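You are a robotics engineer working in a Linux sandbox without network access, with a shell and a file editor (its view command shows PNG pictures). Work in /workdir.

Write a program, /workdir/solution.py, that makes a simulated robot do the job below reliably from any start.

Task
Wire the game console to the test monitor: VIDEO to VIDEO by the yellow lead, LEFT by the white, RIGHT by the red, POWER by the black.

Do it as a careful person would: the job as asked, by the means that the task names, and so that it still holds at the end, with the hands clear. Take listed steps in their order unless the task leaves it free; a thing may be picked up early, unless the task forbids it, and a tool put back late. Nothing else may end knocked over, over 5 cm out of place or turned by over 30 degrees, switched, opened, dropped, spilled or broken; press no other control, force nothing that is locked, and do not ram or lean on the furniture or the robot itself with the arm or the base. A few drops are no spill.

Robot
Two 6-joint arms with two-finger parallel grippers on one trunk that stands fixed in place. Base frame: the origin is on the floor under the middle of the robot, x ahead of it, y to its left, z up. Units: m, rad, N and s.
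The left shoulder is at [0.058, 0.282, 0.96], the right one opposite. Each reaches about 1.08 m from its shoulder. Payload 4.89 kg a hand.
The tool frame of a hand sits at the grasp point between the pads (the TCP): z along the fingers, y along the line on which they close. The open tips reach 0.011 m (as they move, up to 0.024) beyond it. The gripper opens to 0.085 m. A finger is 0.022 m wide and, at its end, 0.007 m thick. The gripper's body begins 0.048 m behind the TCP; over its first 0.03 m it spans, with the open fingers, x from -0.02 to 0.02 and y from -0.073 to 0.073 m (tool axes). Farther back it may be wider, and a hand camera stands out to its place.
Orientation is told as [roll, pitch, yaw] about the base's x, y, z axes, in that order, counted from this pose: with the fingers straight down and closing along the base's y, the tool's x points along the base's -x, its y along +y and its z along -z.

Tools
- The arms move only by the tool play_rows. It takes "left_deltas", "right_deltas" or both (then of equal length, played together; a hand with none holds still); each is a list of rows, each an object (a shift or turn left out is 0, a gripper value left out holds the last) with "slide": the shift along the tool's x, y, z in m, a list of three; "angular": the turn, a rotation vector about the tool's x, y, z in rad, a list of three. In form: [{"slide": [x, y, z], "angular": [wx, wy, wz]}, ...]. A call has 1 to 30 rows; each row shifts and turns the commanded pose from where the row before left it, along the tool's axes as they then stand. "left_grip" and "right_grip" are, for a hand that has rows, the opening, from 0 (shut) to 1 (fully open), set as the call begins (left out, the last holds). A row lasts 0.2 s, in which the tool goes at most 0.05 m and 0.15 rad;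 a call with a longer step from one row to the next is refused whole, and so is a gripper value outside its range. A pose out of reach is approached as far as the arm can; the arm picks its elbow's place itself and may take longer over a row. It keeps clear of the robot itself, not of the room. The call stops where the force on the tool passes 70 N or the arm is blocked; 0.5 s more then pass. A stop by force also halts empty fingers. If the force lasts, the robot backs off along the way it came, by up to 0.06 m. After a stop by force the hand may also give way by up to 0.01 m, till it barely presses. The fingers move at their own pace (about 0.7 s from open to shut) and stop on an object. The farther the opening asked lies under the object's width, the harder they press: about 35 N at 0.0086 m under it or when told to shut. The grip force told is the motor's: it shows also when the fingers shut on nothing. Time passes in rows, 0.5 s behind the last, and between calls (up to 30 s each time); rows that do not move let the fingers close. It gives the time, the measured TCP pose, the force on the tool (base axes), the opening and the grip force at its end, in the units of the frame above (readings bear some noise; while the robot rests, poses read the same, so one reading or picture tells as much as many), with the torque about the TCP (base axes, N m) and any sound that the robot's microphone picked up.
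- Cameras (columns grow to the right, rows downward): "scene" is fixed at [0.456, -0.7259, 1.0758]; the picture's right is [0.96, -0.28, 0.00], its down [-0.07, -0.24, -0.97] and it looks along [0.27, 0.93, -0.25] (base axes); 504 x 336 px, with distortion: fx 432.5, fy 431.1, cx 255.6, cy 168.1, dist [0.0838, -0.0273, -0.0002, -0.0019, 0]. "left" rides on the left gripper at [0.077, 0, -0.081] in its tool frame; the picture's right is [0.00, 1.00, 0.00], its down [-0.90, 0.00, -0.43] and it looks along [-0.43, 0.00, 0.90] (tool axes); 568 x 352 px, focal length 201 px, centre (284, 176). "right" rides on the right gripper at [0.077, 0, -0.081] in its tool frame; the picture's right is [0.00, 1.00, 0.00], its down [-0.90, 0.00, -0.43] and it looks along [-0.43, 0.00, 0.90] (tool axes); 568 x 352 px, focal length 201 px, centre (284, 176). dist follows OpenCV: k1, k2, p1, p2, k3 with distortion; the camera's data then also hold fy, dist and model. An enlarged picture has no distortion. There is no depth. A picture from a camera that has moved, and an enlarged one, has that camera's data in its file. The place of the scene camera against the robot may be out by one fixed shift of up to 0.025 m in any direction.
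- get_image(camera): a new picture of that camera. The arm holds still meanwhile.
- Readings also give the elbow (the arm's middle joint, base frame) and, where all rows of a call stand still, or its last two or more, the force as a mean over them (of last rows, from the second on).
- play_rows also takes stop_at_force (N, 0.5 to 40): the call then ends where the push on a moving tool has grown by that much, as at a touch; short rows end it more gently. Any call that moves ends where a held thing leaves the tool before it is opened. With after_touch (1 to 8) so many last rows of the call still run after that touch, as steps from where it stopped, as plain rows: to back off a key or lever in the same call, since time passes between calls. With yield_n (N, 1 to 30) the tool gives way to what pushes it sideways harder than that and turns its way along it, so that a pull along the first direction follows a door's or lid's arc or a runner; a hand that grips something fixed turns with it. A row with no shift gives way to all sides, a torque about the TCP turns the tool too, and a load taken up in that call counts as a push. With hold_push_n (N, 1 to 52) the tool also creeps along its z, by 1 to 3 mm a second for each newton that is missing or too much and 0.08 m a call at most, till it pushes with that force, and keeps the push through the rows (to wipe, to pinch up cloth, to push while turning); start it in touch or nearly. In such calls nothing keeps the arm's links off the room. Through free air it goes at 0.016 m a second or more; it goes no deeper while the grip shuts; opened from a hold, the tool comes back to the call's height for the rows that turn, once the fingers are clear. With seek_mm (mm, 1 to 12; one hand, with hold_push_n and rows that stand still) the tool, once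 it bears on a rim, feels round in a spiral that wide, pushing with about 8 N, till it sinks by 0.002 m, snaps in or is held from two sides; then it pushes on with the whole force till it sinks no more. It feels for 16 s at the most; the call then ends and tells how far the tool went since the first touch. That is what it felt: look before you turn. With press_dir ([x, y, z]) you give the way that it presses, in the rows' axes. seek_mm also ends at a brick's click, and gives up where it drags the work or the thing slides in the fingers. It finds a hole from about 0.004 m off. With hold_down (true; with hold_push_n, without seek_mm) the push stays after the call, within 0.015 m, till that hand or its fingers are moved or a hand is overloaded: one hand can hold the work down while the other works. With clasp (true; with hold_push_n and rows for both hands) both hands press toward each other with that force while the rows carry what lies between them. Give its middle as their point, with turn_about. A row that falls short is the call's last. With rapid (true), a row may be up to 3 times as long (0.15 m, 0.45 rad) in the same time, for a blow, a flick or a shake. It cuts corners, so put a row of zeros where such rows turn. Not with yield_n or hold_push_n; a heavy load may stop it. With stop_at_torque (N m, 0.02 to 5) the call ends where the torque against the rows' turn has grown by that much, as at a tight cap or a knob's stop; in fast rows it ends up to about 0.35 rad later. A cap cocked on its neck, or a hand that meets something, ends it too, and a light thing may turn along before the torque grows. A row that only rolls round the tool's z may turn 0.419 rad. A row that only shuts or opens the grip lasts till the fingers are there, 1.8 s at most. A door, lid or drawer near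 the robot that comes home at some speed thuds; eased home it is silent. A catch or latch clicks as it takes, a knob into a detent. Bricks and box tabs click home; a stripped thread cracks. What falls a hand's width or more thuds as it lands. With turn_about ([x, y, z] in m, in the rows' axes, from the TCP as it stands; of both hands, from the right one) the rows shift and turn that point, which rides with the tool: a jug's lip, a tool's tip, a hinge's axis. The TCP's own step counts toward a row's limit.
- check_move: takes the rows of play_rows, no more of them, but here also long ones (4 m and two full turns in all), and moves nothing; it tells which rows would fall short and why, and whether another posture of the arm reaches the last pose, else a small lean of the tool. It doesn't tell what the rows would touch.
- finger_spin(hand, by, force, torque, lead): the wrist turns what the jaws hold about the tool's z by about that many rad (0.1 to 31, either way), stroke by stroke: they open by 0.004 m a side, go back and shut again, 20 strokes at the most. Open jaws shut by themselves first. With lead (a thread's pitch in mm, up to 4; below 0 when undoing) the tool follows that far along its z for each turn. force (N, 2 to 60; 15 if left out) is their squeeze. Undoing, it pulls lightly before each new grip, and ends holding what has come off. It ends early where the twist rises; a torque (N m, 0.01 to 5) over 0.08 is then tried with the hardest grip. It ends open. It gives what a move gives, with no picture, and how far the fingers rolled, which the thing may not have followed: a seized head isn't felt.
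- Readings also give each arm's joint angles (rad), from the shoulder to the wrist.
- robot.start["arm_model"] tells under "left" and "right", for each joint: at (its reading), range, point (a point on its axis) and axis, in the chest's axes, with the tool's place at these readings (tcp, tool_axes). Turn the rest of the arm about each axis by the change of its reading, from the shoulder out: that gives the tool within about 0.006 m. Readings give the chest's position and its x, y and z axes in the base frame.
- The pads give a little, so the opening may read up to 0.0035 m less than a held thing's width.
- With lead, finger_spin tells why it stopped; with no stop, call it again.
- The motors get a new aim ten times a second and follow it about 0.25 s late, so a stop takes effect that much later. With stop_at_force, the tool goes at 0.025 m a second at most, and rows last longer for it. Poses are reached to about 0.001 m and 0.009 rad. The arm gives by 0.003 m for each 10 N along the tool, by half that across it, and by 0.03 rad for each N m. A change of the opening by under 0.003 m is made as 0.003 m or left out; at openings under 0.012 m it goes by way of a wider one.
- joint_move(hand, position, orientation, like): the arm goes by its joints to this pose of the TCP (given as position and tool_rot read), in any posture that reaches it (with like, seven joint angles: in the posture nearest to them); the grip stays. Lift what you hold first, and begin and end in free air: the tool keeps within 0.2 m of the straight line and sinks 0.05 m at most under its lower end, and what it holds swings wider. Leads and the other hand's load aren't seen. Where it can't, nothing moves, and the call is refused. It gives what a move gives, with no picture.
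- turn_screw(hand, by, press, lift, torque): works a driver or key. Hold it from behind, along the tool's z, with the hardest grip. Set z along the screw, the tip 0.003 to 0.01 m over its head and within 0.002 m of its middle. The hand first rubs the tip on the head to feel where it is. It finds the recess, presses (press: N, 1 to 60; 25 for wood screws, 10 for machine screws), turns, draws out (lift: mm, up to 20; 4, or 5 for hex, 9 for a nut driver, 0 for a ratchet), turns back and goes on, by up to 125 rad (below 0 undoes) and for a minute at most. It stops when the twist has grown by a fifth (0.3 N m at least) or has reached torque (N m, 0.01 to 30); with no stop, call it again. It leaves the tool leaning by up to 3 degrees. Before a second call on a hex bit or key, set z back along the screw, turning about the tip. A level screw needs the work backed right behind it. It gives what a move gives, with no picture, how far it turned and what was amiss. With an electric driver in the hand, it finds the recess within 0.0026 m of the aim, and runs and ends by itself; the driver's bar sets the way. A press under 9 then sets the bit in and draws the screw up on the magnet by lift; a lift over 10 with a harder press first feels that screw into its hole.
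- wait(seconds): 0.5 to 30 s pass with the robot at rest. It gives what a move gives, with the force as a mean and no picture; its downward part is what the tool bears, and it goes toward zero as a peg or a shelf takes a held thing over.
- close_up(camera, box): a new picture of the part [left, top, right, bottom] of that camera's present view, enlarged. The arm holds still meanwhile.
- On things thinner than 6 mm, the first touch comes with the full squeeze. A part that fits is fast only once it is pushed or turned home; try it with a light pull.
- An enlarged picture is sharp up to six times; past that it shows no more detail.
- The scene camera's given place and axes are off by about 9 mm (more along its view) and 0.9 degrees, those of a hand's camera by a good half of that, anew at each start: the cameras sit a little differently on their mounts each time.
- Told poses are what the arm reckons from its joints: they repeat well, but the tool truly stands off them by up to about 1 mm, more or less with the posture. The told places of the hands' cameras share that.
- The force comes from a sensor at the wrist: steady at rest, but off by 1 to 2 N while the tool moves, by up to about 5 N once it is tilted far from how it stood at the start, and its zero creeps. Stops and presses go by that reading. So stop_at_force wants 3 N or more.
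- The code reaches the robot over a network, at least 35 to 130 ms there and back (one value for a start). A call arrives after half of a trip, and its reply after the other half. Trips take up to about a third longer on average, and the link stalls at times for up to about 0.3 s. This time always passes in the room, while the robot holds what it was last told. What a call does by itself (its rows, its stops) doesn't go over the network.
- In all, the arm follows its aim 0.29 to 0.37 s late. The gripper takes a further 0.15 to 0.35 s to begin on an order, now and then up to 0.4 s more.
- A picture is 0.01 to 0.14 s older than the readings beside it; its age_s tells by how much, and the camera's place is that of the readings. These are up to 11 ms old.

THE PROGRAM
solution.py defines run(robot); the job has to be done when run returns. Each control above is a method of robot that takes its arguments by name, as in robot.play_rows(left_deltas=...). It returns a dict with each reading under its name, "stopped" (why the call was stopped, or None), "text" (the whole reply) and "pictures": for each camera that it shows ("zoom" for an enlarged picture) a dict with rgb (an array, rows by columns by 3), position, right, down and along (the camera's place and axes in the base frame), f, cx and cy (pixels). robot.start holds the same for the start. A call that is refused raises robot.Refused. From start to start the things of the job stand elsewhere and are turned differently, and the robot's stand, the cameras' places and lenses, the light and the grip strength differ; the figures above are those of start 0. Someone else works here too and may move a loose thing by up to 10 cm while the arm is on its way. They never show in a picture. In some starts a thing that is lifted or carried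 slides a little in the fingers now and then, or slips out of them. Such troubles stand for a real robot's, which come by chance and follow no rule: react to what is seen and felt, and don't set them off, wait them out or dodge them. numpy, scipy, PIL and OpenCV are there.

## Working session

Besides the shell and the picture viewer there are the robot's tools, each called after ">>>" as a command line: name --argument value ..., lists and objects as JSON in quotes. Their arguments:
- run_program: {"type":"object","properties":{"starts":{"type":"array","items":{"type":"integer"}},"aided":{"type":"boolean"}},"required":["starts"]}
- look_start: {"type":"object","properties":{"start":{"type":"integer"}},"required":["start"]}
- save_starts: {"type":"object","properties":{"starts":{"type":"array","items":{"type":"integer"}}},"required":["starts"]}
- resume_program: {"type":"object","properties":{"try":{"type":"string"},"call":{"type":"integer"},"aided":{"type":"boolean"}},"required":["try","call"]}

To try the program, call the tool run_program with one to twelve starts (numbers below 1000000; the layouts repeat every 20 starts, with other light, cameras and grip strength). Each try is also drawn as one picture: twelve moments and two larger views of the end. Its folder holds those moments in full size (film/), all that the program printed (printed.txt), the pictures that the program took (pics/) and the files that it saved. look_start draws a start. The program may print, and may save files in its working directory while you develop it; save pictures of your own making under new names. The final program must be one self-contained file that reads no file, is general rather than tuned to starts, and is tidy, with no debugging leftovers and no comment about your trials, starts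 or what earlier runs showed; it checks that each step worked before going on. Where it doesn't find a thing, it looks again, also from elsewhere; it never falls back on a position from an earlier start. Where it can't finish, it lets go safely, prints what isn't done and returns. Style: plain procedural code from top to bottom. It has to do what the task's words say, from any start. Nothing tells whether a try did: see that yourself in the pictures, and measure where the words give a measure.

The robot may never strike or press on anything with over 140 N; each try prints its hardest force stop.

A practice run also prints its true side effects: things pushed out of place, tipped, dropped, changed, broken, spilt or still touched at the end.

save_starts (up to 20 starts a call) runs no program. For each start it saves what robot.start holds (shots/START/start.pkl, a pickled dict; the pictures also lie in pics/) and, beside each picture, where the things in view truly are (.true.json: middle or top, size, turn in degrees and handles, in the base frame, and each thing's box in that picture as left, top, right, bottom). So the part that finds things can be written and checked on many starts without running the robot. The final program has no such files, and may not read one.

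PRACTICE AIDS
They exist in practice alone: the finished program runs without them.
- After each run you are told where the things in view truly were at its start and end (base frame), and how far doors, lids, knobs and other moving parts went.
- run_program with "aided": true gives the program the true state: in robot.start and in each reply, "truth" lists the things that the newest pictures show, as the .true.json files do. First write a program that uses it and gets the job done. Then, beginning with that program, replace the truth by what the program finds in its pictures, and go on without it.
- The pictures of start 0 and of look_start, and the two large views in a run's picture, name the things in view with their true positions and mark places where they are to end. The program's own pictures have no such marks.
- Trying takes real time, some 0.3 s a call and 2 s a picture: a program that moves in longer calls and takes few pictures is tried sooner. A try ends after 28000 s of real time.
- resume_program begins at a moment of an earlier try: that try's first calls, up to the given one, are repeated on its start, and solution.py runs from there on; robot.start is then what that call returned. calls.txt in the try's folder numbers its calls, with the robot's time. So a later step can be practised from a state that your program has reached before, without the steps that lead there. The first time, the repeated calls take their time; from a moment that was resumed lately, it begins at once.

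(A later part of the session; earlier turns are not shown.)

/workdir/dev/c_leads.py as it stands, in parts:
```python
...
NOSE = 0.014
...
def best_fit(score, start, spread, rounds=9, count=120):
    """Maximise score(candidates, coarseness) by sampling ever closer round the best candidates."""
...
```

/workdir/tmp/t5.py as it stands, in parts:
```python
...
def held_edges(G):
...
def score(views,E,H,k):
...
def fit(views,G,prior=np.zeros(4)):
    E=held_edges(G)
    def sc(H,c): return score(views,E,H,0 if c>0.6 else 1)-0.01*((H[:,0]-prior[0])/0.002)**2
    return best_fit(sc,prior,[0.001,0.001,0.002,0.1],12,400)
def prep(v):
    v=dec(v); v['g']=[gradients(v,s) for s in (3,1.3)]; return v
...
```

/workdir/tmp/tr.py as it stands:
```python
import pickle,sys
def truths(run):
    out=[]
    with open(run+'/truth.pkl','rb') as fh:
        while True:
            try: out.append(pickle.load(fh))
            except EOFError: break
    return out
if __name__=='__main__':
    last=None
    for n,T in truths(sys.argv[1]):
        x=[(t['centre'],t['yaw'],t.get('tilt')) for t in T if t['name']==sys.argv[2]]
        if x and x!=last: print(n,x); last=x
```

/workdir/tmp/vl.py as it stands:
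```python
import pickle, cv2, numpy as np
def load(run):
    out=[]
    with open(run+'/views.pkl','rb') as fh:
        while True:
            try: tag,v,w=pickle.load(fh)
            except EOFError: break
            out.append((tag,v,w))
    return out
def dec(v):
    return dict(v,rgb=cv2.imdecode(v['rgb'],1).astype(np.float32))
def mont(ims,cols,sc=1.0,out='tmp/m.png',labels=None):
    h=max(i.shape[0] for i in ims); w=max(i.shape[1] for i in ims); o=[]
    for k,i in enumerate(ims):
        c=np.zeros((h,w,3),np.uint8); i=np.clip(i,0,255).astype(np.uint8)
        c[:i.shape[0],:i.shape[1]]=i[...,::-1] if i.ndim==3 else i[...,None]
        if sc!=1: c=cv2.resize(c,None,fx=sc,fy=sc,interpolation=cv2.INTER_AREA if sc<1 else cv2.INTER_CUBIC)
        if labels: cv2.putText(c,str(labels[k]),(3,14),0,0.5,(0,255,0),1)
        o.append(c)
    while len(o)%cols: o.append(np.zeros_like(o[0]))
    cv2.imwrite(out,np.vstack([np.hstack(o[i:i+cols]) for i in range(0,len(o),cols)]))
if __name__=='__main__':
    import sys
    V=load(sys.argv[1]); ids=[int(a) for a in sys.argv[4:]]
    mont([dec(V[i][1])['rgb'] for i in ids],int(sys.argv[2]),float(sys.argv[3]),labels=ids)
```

View /workdir/tmp/m.png

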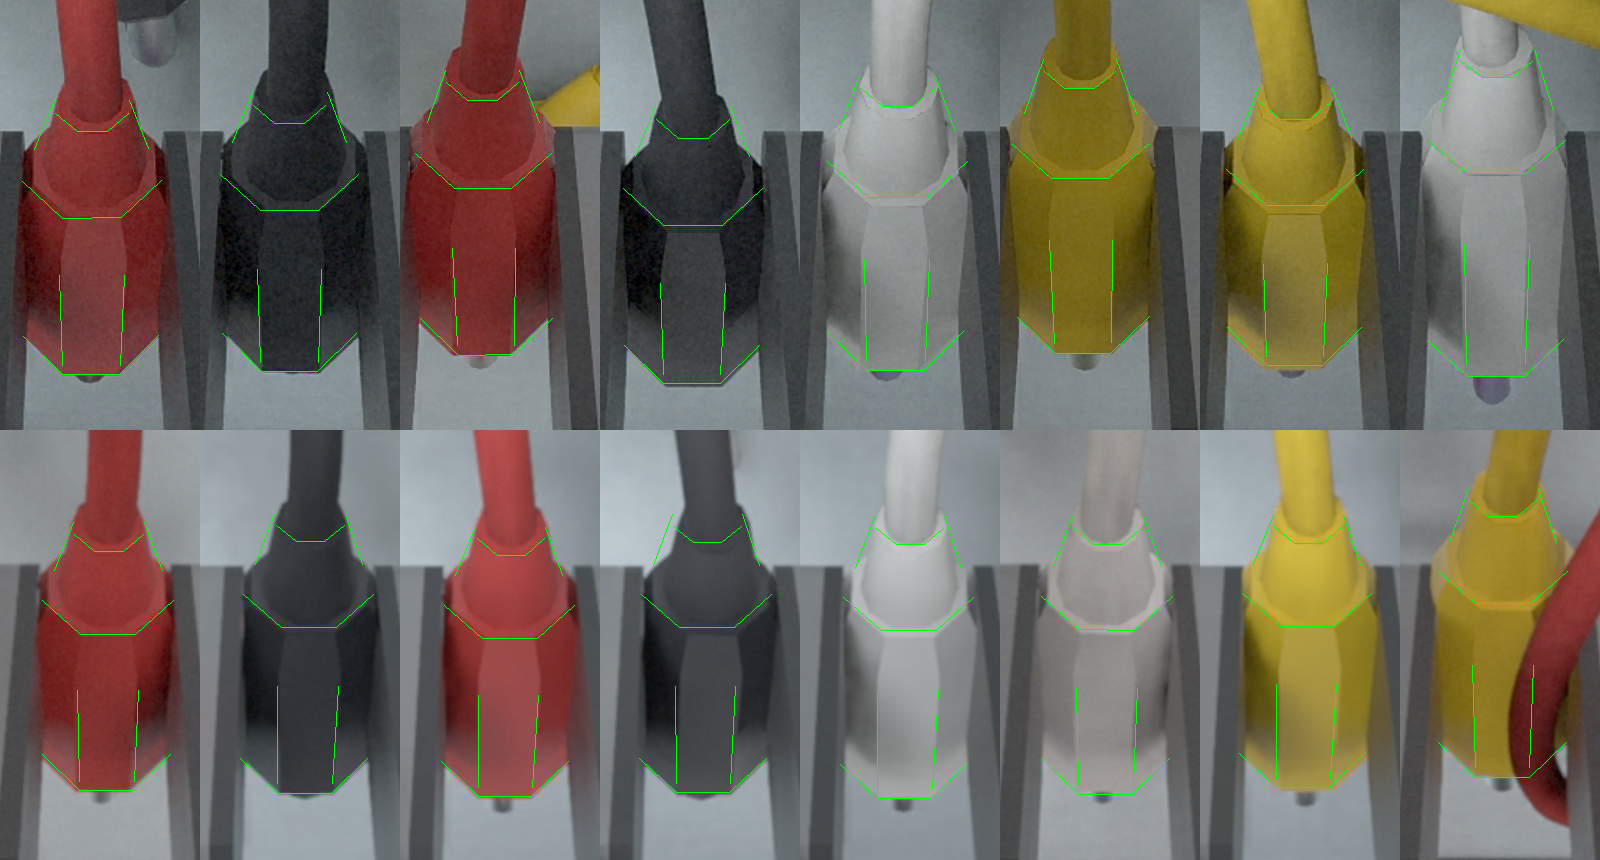

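```bash
cd /workdir && cat > tmp/t6.py <<'E'
import sys; sys.path.insert(0,'tmp')
from t5 import *
import t5
S=[]
for run,ids in (('runs/008_start6',(25,41,54,70,128,141,157)),('runs/008_start3',(25,38,52,65,87,100,122))):
    V=load(run)
    for i in ids:
        vs=[prep(V[j][1]) for j in (i,i+1)]
        E=held_edges(G)[[0,1,2,13,15]]
        al=fit(vs,G)[0]
        def sc(H,c):
            H=H.copy(); H[:,3]=0; H[:,0]=al[0]-0.0005; return score(vs,E,H,1)
        H=best_fit(sc,al,[1e-6,0.0003,0.0005,1e-6],8,200)[0]; H[3]=0; H[0]=al[0]-0.0005
        S.append((vs,H))
def ring(along, apothem, corners,n=8):
    a=np.pi/n+2*np.pi/n*np.arange(*corners)
    p=np.column_stack([np.full(len(a),along), apothem/np.cos(np.pi/n)*np.cos(a), apothem/np.cos(np.pi/n)*np.sin(a)])
    return np.array(list(zip(p[:-1],p[1:])))
np.set_printoptions(precision=2)
for name,xs,rs in (('rear',np.arange(-0.0165,-0.0114,0.0005),np.arange(0.0036,0.0058,0.0002)),('tail',np.arange(-0.025,-0.019,0.0005),np.arange(0.0018,0.0036,0.0002))):
    print(name,rs*1000)
    for x in xs: print(round(x*1000,1),np.array([np.mean([score(vs,ring(x,r,(0,4)),H[None],1)[0] for vs,H in S]) for r in rs]))
print('cone flanks')
for c0 in np.arange(0.0036,0.0048,0.0002): print(round(c0*1000,1),np.array([np.mean([score(vs,np.array([((-0.017,s*c0,0),(-0.022,s*c1,0)) for s in (-1,1)]),H[None],1)[0] for vs,H in S]) for c1 in np.arange(0.0024,0.0036,0.0002)]))
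print('lower tail')
for x in np.arange(-0.024,-0.020,0.0005): print(round(x*1000,1),np.array([np.mean([score(vs,ring(x,r,(4,8))[[0,2]],H[None],1)[0] for vs,H in S]) for r in np.arange(0.0022,0.0036,0.0002)]))
print('lower rear')
for x in np.arange(-0.015,-0.007,0.001): print(round(x*1000,1),np.array([np.mean([score(vs,ring(x,r,(4,8))[[0,2]],H[None],1)[0] for vs,H in S]) for r in np.arange(0.0046,0.0064,0.0002)]))
E
python3 tmp/t6.py
```

```text
rear [3.6 3.8 4.  4.2 4.4 4.6 4.8 5.  5.2 5.4 5.6]
-16.5 [0.23 0.22 0.23 0.23 0.24 0.25 0.29 0.31 0.32 0.37 0.45]
-16.0 [0.22 0.22 0.22 0.24 0.26 0.28 0.3  0.32 0.36 0.44 0.51]
-15.5 [0.23 0.21 0.22 0.27 0.3  0.32 0.33 0.37 0.44 0.51 0.58]
-15.0 [0.22 0.21 0.26 0.3  0.36 0.37 0.38 0.44 0.55 0.59 0.54]
-14.5 [0.22 0.24 0.3  0.37 0.41 0.39 0.43 0.56 0.6  0.54 0.48]
-14.0 [0.23 0.29 0.37 0.43 0.42 0.45 0.54 0.6  0.56 0.47 0.38]
-13.5 [0.29 0.37 0.43 0.44 0.47 0.52 0.59 0.57 0.49 0.39 0.32]
-13.0 [0.36 0.43 0.45 0.47 0.51 0.58 0.56 0.48 0.38 0.32 0.28]
-12.5 [0.44 0.47 0.46 0.5  0.57 0.55 0.46 0.36 0.3  0.27 0.28]
-12.0 [0.47 0.45 0.5  0.56 0.54 0.45 0.35 0.29 0.27 0.27 0.28]
-11.5 [0.44 0.51 0.55 0.52 0.44 0.35 0.28 0.26 0.27 0.26 0.26]
tail [1.8 2.  2.2 2.4 2.6 2.8 3.  3.2 3.4]
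-25.0 [0.22 0.22 0.22 0.24 0.29 0.31 0.34 0.39 0.4 ]
-24.5 [0.21 0.2  0.21 0.26 0.31 0.36 0.41 0.42 0.42]
-24.0 [0.2  0.21 0.22 0.29 0.37 0.42 0.41 0.44 0.46]
-23.5 [0.22 0.22 0.28 0.36 0.4  0.4  0.45 0.48 0.44]
-23.0 [0.24 0.28 0.36 0.39 0.41 0.43 0.45 0.42 0.4 ]
-22.5 [0.3  0.36 0.4  0.42 0.41 0.4  0.38 0.39 0.38]
-22.0 [0.36 0.42 0.42 0.37 0.36 0.35 0.35 0.34 0.33]
-21.5 [0.46 0.42 0.35 0.34 0.34 0.31 0.28 0.29 0.31]
-21.0 [0.39 0.35 0.34 0.32 0.28 0.22 0.24 0.26 0.27]
-20.5 [0.34 0.33 0.3  0.24 0.19 0.2  0.2  0.23 0.26]
-20.0 [0.32 0.27 0.2  0.18 0.17 0.17 0.2  0.23 0.23]
-19.5 [0.24 0.18 0.18 0.16 0.16 0.17 0.2  0.2  0.19]
-19.0 [0.18 0.18 0.16 0.17 0.16 0.18 0.18 0.18 0.19]
cone flanks
3.6 [0.73 0.73 0.71 0.65 0.6  0.53]
3.8 [0.73 0.71 0.66 0.6  0.51 0.43]
4.0 [0.71 0.67 0.61 0.52 0.41 0.34]
4.2 [0.68 0.63 0.55 0.45 0.35 0.29]
4.4 [0.64 0.59 0.5  0.39 0.29 0.25]
4.6 [0.6  0.54 0.44 0.33 0.26 0.22]
lower tail
-24.0 [0.5  0.51 0.51 0.51 0.49 0.47 0.46]
-23.5 [0.5  0.53 0.53 0.53 0.51 0.47 0.44]
-23.0 [0.5  0.54 0.55 0.55 0.53 0.49 0.45]
-22.5 [0.49 0.54 0.57 0.57 0.55 0.52 0.47]
-22.0 [0.42 0.53 0.58 0.61 0.58 0.54 0.5 ]
-21.5 [0.34 0.45 0.56 0.62 0.63 0.57 0.53]
-21.0 [0.29 0.38 0.49 0.59 0.65 0.63 0.57]
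-20.5 [0.24 0.31 0.43 0.53 0.62 0.67 0.63]
lower rear
-15.0 [0.57 0.55 0.54 0.52 0.49 0.45 0.4  0.36 0.29 0.22]
-14.0 [0.62 0.59 0.56 0.53 0.52 0.49 0.45 0.4  0.37 0.32]
-13.0 [0.65 0.65 0.62 0.59 0.55 0.51 0.48 0.44 0.39 0.36]
-12.0 [0.5  0.61 0.67 0.68 0.64 0.58 0.53 0.49 0.47 0.43]
-11.0 [0.35 0.4  0.49 0.6  0.67 0.69 0.65 0.57 0.55 0.53]
-10.0 [0.3  0.31 0.34 0.4  0.48 0.58 0.67 0.69 0.66 0.59]
-9.0 [0.28 0.28 0.3  0.34 0.34 0.4  0.49 0.59 0.67 0.69]
-8.0 [0.28 0.29 0.31 0.31 0.33 0.34 0.36 0.43 0.51 0.58]
```

```bash
cd /workdir && python3 tmp/sv.py runs/008_start3 2 4 5 6 7 8 9 10
```

```text
(no output)
```

View /workdir/tmp/m.png

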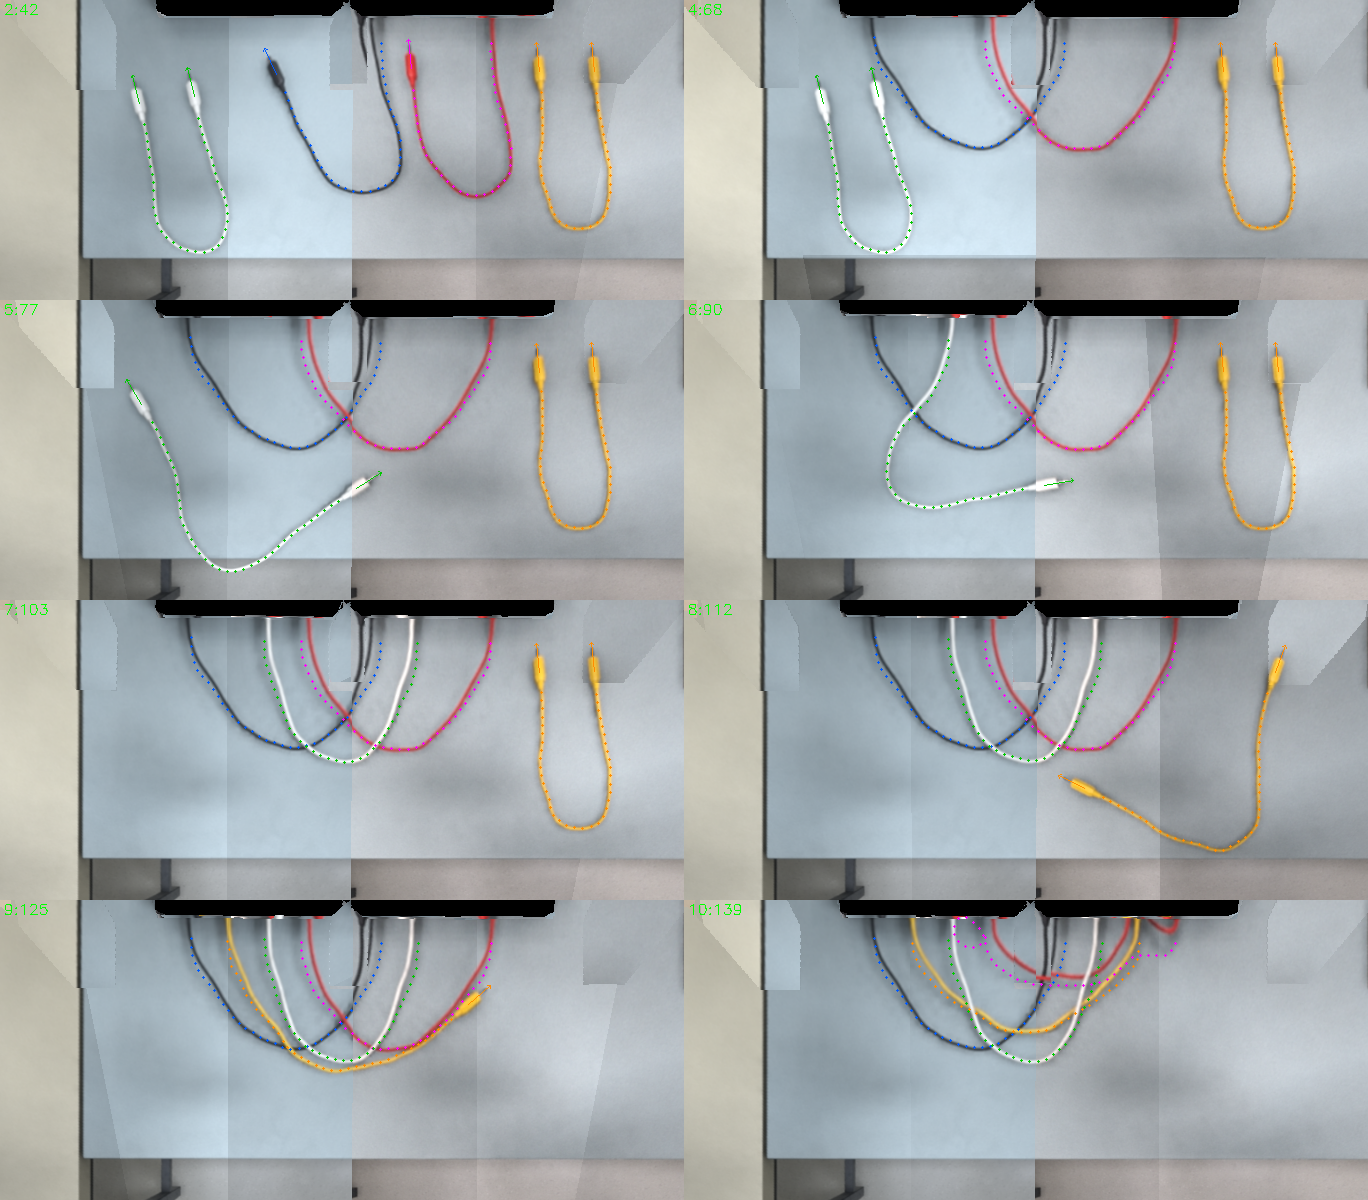

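```bash
cd /workdir && grep -n "v=11[78] " runs/008_start6/calls.log | cut -c1-300; grep -n "v=169 " runs/008_start6/calls.log | cut -c1-300; python3 tmp/vl.py runs/008_start6 3 0.8 81 90 117 155 168 177
```

```text
278:278 t=288.4 v=117 play_rows move_both<reach_in<take_plug<see_to {'left_deltas': 10, 'left_grip': 0.259, 'right_deltas': 10} | left [0.4594, 0.0578, 0.7987] [0.0, -0.468, 0.483] F[1.1, 0.6, -1.5] o0.0224 | right [0.5005, -0.3287, 0.9604] [0.0, -0.005, 0.0] F[-0.9, 0.3, 0.3] o0.0851 
279:279 t=None v=117 close_up look_at<take_plug<see_to {}
280:280 t=289.7 v=118 play_rows take_plug<see_to {'left_deltas': 2} | left [0.4792, 0.0678, 0.7624] [-0.003, -0.449, 0.492] F[1.0, 0.2, -0.6] o0.0224 
281:281 t=291.5 v=118 play_rows take_plug<see_to {'stop_at_force': 6, 'left_deltas': 4} | left [0.4851, 0.0717, 0.7455] [0.004, -0.445, 0.482] F[0.7, 0.3, -0.4] o0.0224 stopped in row 4 (left hand): the force on the tool changed by as much as was asked; the c
282:282 t=293.1 v=118 play_rows set_opening<take_plug<see_to {'left_deltas': 3, 'left_grip': 0.0} | left [0.4851, 0.0716, 0.7457] [0.004, -0.445, 0.482] F[1.0, -0.5, 0.3] o0.0119 
283:283 t=294.4 v=118 play_rows plug_in<see_to {'left_deltas': 13} | left [0.4884, 0.0781, 0.8029] [0.0, -0.445, 0.445] F[0.1, 0.1, -1.4] o0.0 stopped in row 4 (left hand): the held thing left the tool; the commanded pose is now the 
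284:284 t=296.2 v=118 play_rows set_opening<let_go<see_to {'left_deltas': 3, 'left_grip': 0.259} | left [0.4886, 0.0783, 0.8027] [0.0, -0.445, 0.445] F[0.3, 0.0, -1.7] o0.0221 
285:285 t=297.6 v=118 play_rows let_go<see_to {'left_deltas': 4} | left [0.4646, 0.067, 0.8704] [0.0, -0.445, 0.445] F[0.6, 0.1, -1.4] o0.0221 
286:286 t=299.7 v=118 play_rows move_both<survey_views<survey {'left_deltas': 7, 'left_grip': 1.0, 'right_deltas': 7, 'right_grip': 1.0} | left [0.4814, 0.196, 0.9406] [-0.004, 0.005, 0.004] F[0.2, 0.2, 0.3] o0.0851 | right [0.4801, -0.1045, 0.9406] [0.002, -0.002, -0.002] F[-1.0, -0.1, -0.4] o0.085
287:287 t=None v=118 close_up look_at<survey_views<survey {}
404:404 t=412.5 v=169 play_rows pull_free<see_to {'left_deltas': 2} | left [0.5099, 0.1604, 0.7528] [0.0, -0.002, 0.145] F[0.9, 0.5, -0.6] o0.0135 
405:405 t=414.5 v=169 play_rows pull_free<see_to {'stop_at_force': 5, 'left_deltas': 5} | left [0.5095, 0.1594, 0.7412] [-0.002, -0.004, 0.156] F[0.7, 1.0, 1.7] o0.0135 stopped in row 5 (left hand): the force on the tool changed by as much as was asked; the c
406:406 t=416.3 v=169 play_rows set_opening<pull_free<see_to {'left_deltas': 3, 'left_grip': 0.0} | left [0.5095, 0.1594, 0.7413] [-0.002, -0.004, 0.156] F[0.5, 1.0, 0.7] o0.0036 
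407:407 t=418.9 v=169 play_rows pull_free<see_to {'left_deltas': 10} | left [0.3987, 0.16, 0.744] [0.0, 0.005, -0.049] F[1.0, 1.2, 0.0] o0.0036 heard: pop
408:408 t=420.6 v=169 play_rows set_opening<let_go<pull_free<see_to {'left_deltas': 3, 'left_grip': 0.165} | left [0.3987, 0.16, 0.744] [0.0, 0.005, -0.049] F[0.9, 0.8, 0.0] o0.0145 
409:409 t=422.2 v=169 play_rows let_go<pull_free<see_to {'left_deltas': 5} | left [0.3988, 0.1604, 0.8701] [0.0, 0.003, -0.049] F[0.6, 0.7, -0.9] o0.0145 
410:410 t=424.0 v=169 play_rows move_both<survey_views<survey {'left_deltas': 5, 'left_grip': 1.0, 'right_deltas': 5, 'right_grip': 1.0} | left [0.4806, 0.1955, 0.9401] [-0.004, 0.002, 0.0] F[-0.2, 0.8, -0.4] o0.0851 | right [0.4803, -0.1039, 0.9402] [-0.003, 0.0, -0.004] F[0.3, -0.2, 0.1] o0.0848 
411:411 t=None v=169 close_up look_at<survey_views<survey {}
```

View /workdir/tmp/m.png

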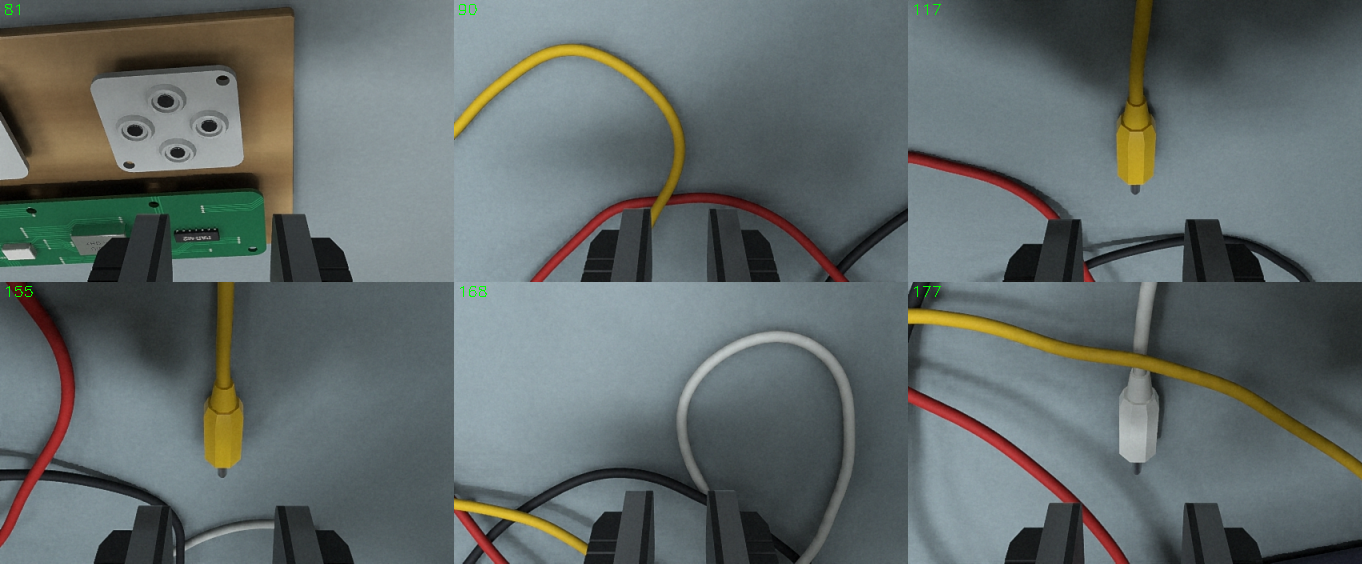

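```bash
cd /workdir && cat > tmp/t7.py <<'E'
import sys; sys.path.insert(0,'tmp')
from t5 import *
import t5
def held_edges(G):
    def ring(along, apothem, corners):
        a=np.pi/8+np.pi/4*np.array(corners)
        p=np.column_stack([np.full(len(a),along), apothem/np.cos(np.pi/8)*np.cos(a), apothem/np.cos(np.pi/8)*np.sin(a)])
        return list(zip(p[:-1],p[1:]))
    E=ring(NOSE,0.006,(0,1,2,3))*2+ring(-0.0143,0.0051,(0,1,2,3))+ring(-0.023,0.003,(0,1,2,3))+ring(-0.022,0.0028,(4,5))+ring(-0.022,0.0028,(6,7))
    for s in (-1,1):
        E+=[((-0.017,s*0.0037,0),(-0.022,s*0.0026,0)), ((-0.006,s*0.0025,0.006),(0.012,s*0.0025,0.006))]
    return np.array(E,float)
t5.held_edges=held_edges
np.set_printoptions(precision=1,suppress=True)
for run,ids in (('runs/008_start6',(25,41,54,70,128,141,157,179)),('runs/008_start3',(25,38,52,65,87,100,122,135))):
    V=load(run)
    for i in ids:
        vs=[prep(V[j][1]) for j in (i,i+1,i+2)]; o=''
        for sel in ((0,1,2),(0,),(1,),(2,),(0,2)):
            H,s=fit([vs[k] for k in sel],G)
            o+=' | %4.1f %4.1f %4.1f %4.1f %.2f'%(H[0]*1e3,H[1]*1e3,(H[2]+0.029*H[3])*1e3,H[3]*57.3,s)
        print('%3d'%i,o)
E
python3 tmp/t7.py
```

```text
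 25  |  0.5 -1.0  0.6 -0.5 0.74 |  0.6 -1.1  0.5 -0.7 0.74 |  0.3 -0.9  0.7 -0.5 0.77 |  0.4 -1.0  0.6 -0.5 0.74 |  0.7 -1.1  0.5 -0.6 0.73
 41  |  0.2 -1.1  0.7  0.2 0.70 | -0.1 -1.2  0.6  0.0 0.72 |  0.1 -0.9  0.7  0.3 0.78 | -0.0 -1.1  0.9  0.2 0.72 |  0.3 -1.2  0.6  0.1 0.71
 54  | -0.1 -2.1 -0.5 -0.9 0.66 | -0.2 -1.9 -0.6 -0.9 0.70 | -0.3 -2.1 -0.6 -1.0 0.71 |  0.2 -2.2 -0.0 -0.1 0.68 | -0.2 -2.1 -0.2 -0.7 0.64
 70  |  1.2 -1.2  1.4 -0.0 0.63 |  1.2 -1.2  0.8 -0.8 0.71 |  1.0 -1.3  1.5 -0.7 0.73 | -0.4 -1.0  2.2  0.4 0.57 |  1.3 -1.1  1.1 -0.4 0.65
128  |  0.0 -1.1  0.8  0.4 0.56 | -0.3 -1.0  0.6  0.1 0.67 |  0.0 -1.5  1.1  2.0 0.54 |  0.5 -1.2  0.6  0.1 0.64 |  0.0 -1.1  0.7  0.3 0.61
141  | -0.3 -2.1 -0.3  0.6 0.71 | -0.6 -2.0 -0.4  0.2 0.76 | -0.2 -2.0 -0.5  0.4 0.75 | -0.0 -2.2 -0.3  0.3 0.72 | -0.3 -2.1 -0.3  0.3 0.70
157  |  1.1 -1.0  0.1 -0.4 0.68 |  0.5 -0.8 -0.1 -0.9 0.77 |  1.1 -1.1  0.4 -0.9 0.73 |  0.7 -1.1  0.0 -0.8 0.78 |  0.8 -1.0 -0.1 -0.8 0.73
179  | -0.4 -1.2  3.3  6.8 0.59 | -1.0 -1.0  3.4  6.5 0.72 | -0.5 -1.6 16.1 23.2 0.56 | -0.1 -1.2  3.0  6.8 0.62 | -0.8 -1.1  3.3  6.6 0.67
 25  |  0.0 -0.1  0.3 -0.8 0.68 | -0.1 -0.0  0.1 -0.8 0.72 |  0.1 -0.4  0.3 -0.7 0.73 | -0.2  0.0  0.7 -0.6 0.70 | -0.2 -0.0  0.4 -0.8 0.69
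 38  | -0.0  0.4  0.6  0.1 0.69 |  0.1  0.1 -0.4 -0.8 0.74 |  0.4  0.5  0.3 -0.6 0.71 | -0.2  0.4  0.4 -0.9 0.73 | -0.1  0.4  0.6  0.0 0.68
 52  |  0.4  0.0  0.5 -0.7 0.71 |  0.2 -0.1  0.4 -0.9 0.72 |  0.2 -0.1  0.3 -1.3 0.74 |  0.2  0.2  0.6 -0.8 0.74 |  0.4  0.0  0.5 -0.7 0.70
 65  | -0.2  0.4  0.6 -1.0 0.60 |  0.4 -0.1 -0.4 -1.0 0.68 |  0.1  0.4  0.5 -1.2 0.76 |  1.6  0.3  0.0 -0.3 0.68 |  0.6 -0.0 -0.2 -0.5 0.58
 87  |  0.0  0.1  0.6 -0.7 0.64 | -0.8 -0.0  0.9 -1.0 0.73 |  0.7  0.2  0.5 -0.3 0.55 | -0.0  0.2  0.6 -0.7 0.65 | -0.3  0.1  0.7 -0.8 0.68
100  | -0.2  0.1  0.7  0.3 0.59 | -0.4  0.3  0.7 -0.3 0.74 | -0.2  0.2 -3.3 -4.0 0.49 |  0.1 -0.2  0.5 -0.4 0.72 |  0.0 -0.0  0.5 -0.4 0.69
122  |  0.0  0.2  0.1 -0.5 0.66 | -0.7 -0.2  0.2 -0.6 0.74 |  0.1  0.5  0.2 -0.6 0.72 |  0.1  0.1  0.2 -0.3 0.75 | -0.3 -0.0  0.2 -0.4 0.72
135  |  0.1 -0.2 -0.2  2.3 0.59 |  0.2 -0.6 -0.7  0.9 0.55 | -0.5  0.0 -0.6  0.9 0.67 | -0.5 -0.3  6.2  9.0 0.62 | -0.4 -0.3 -0.1  1.2 0.60
```

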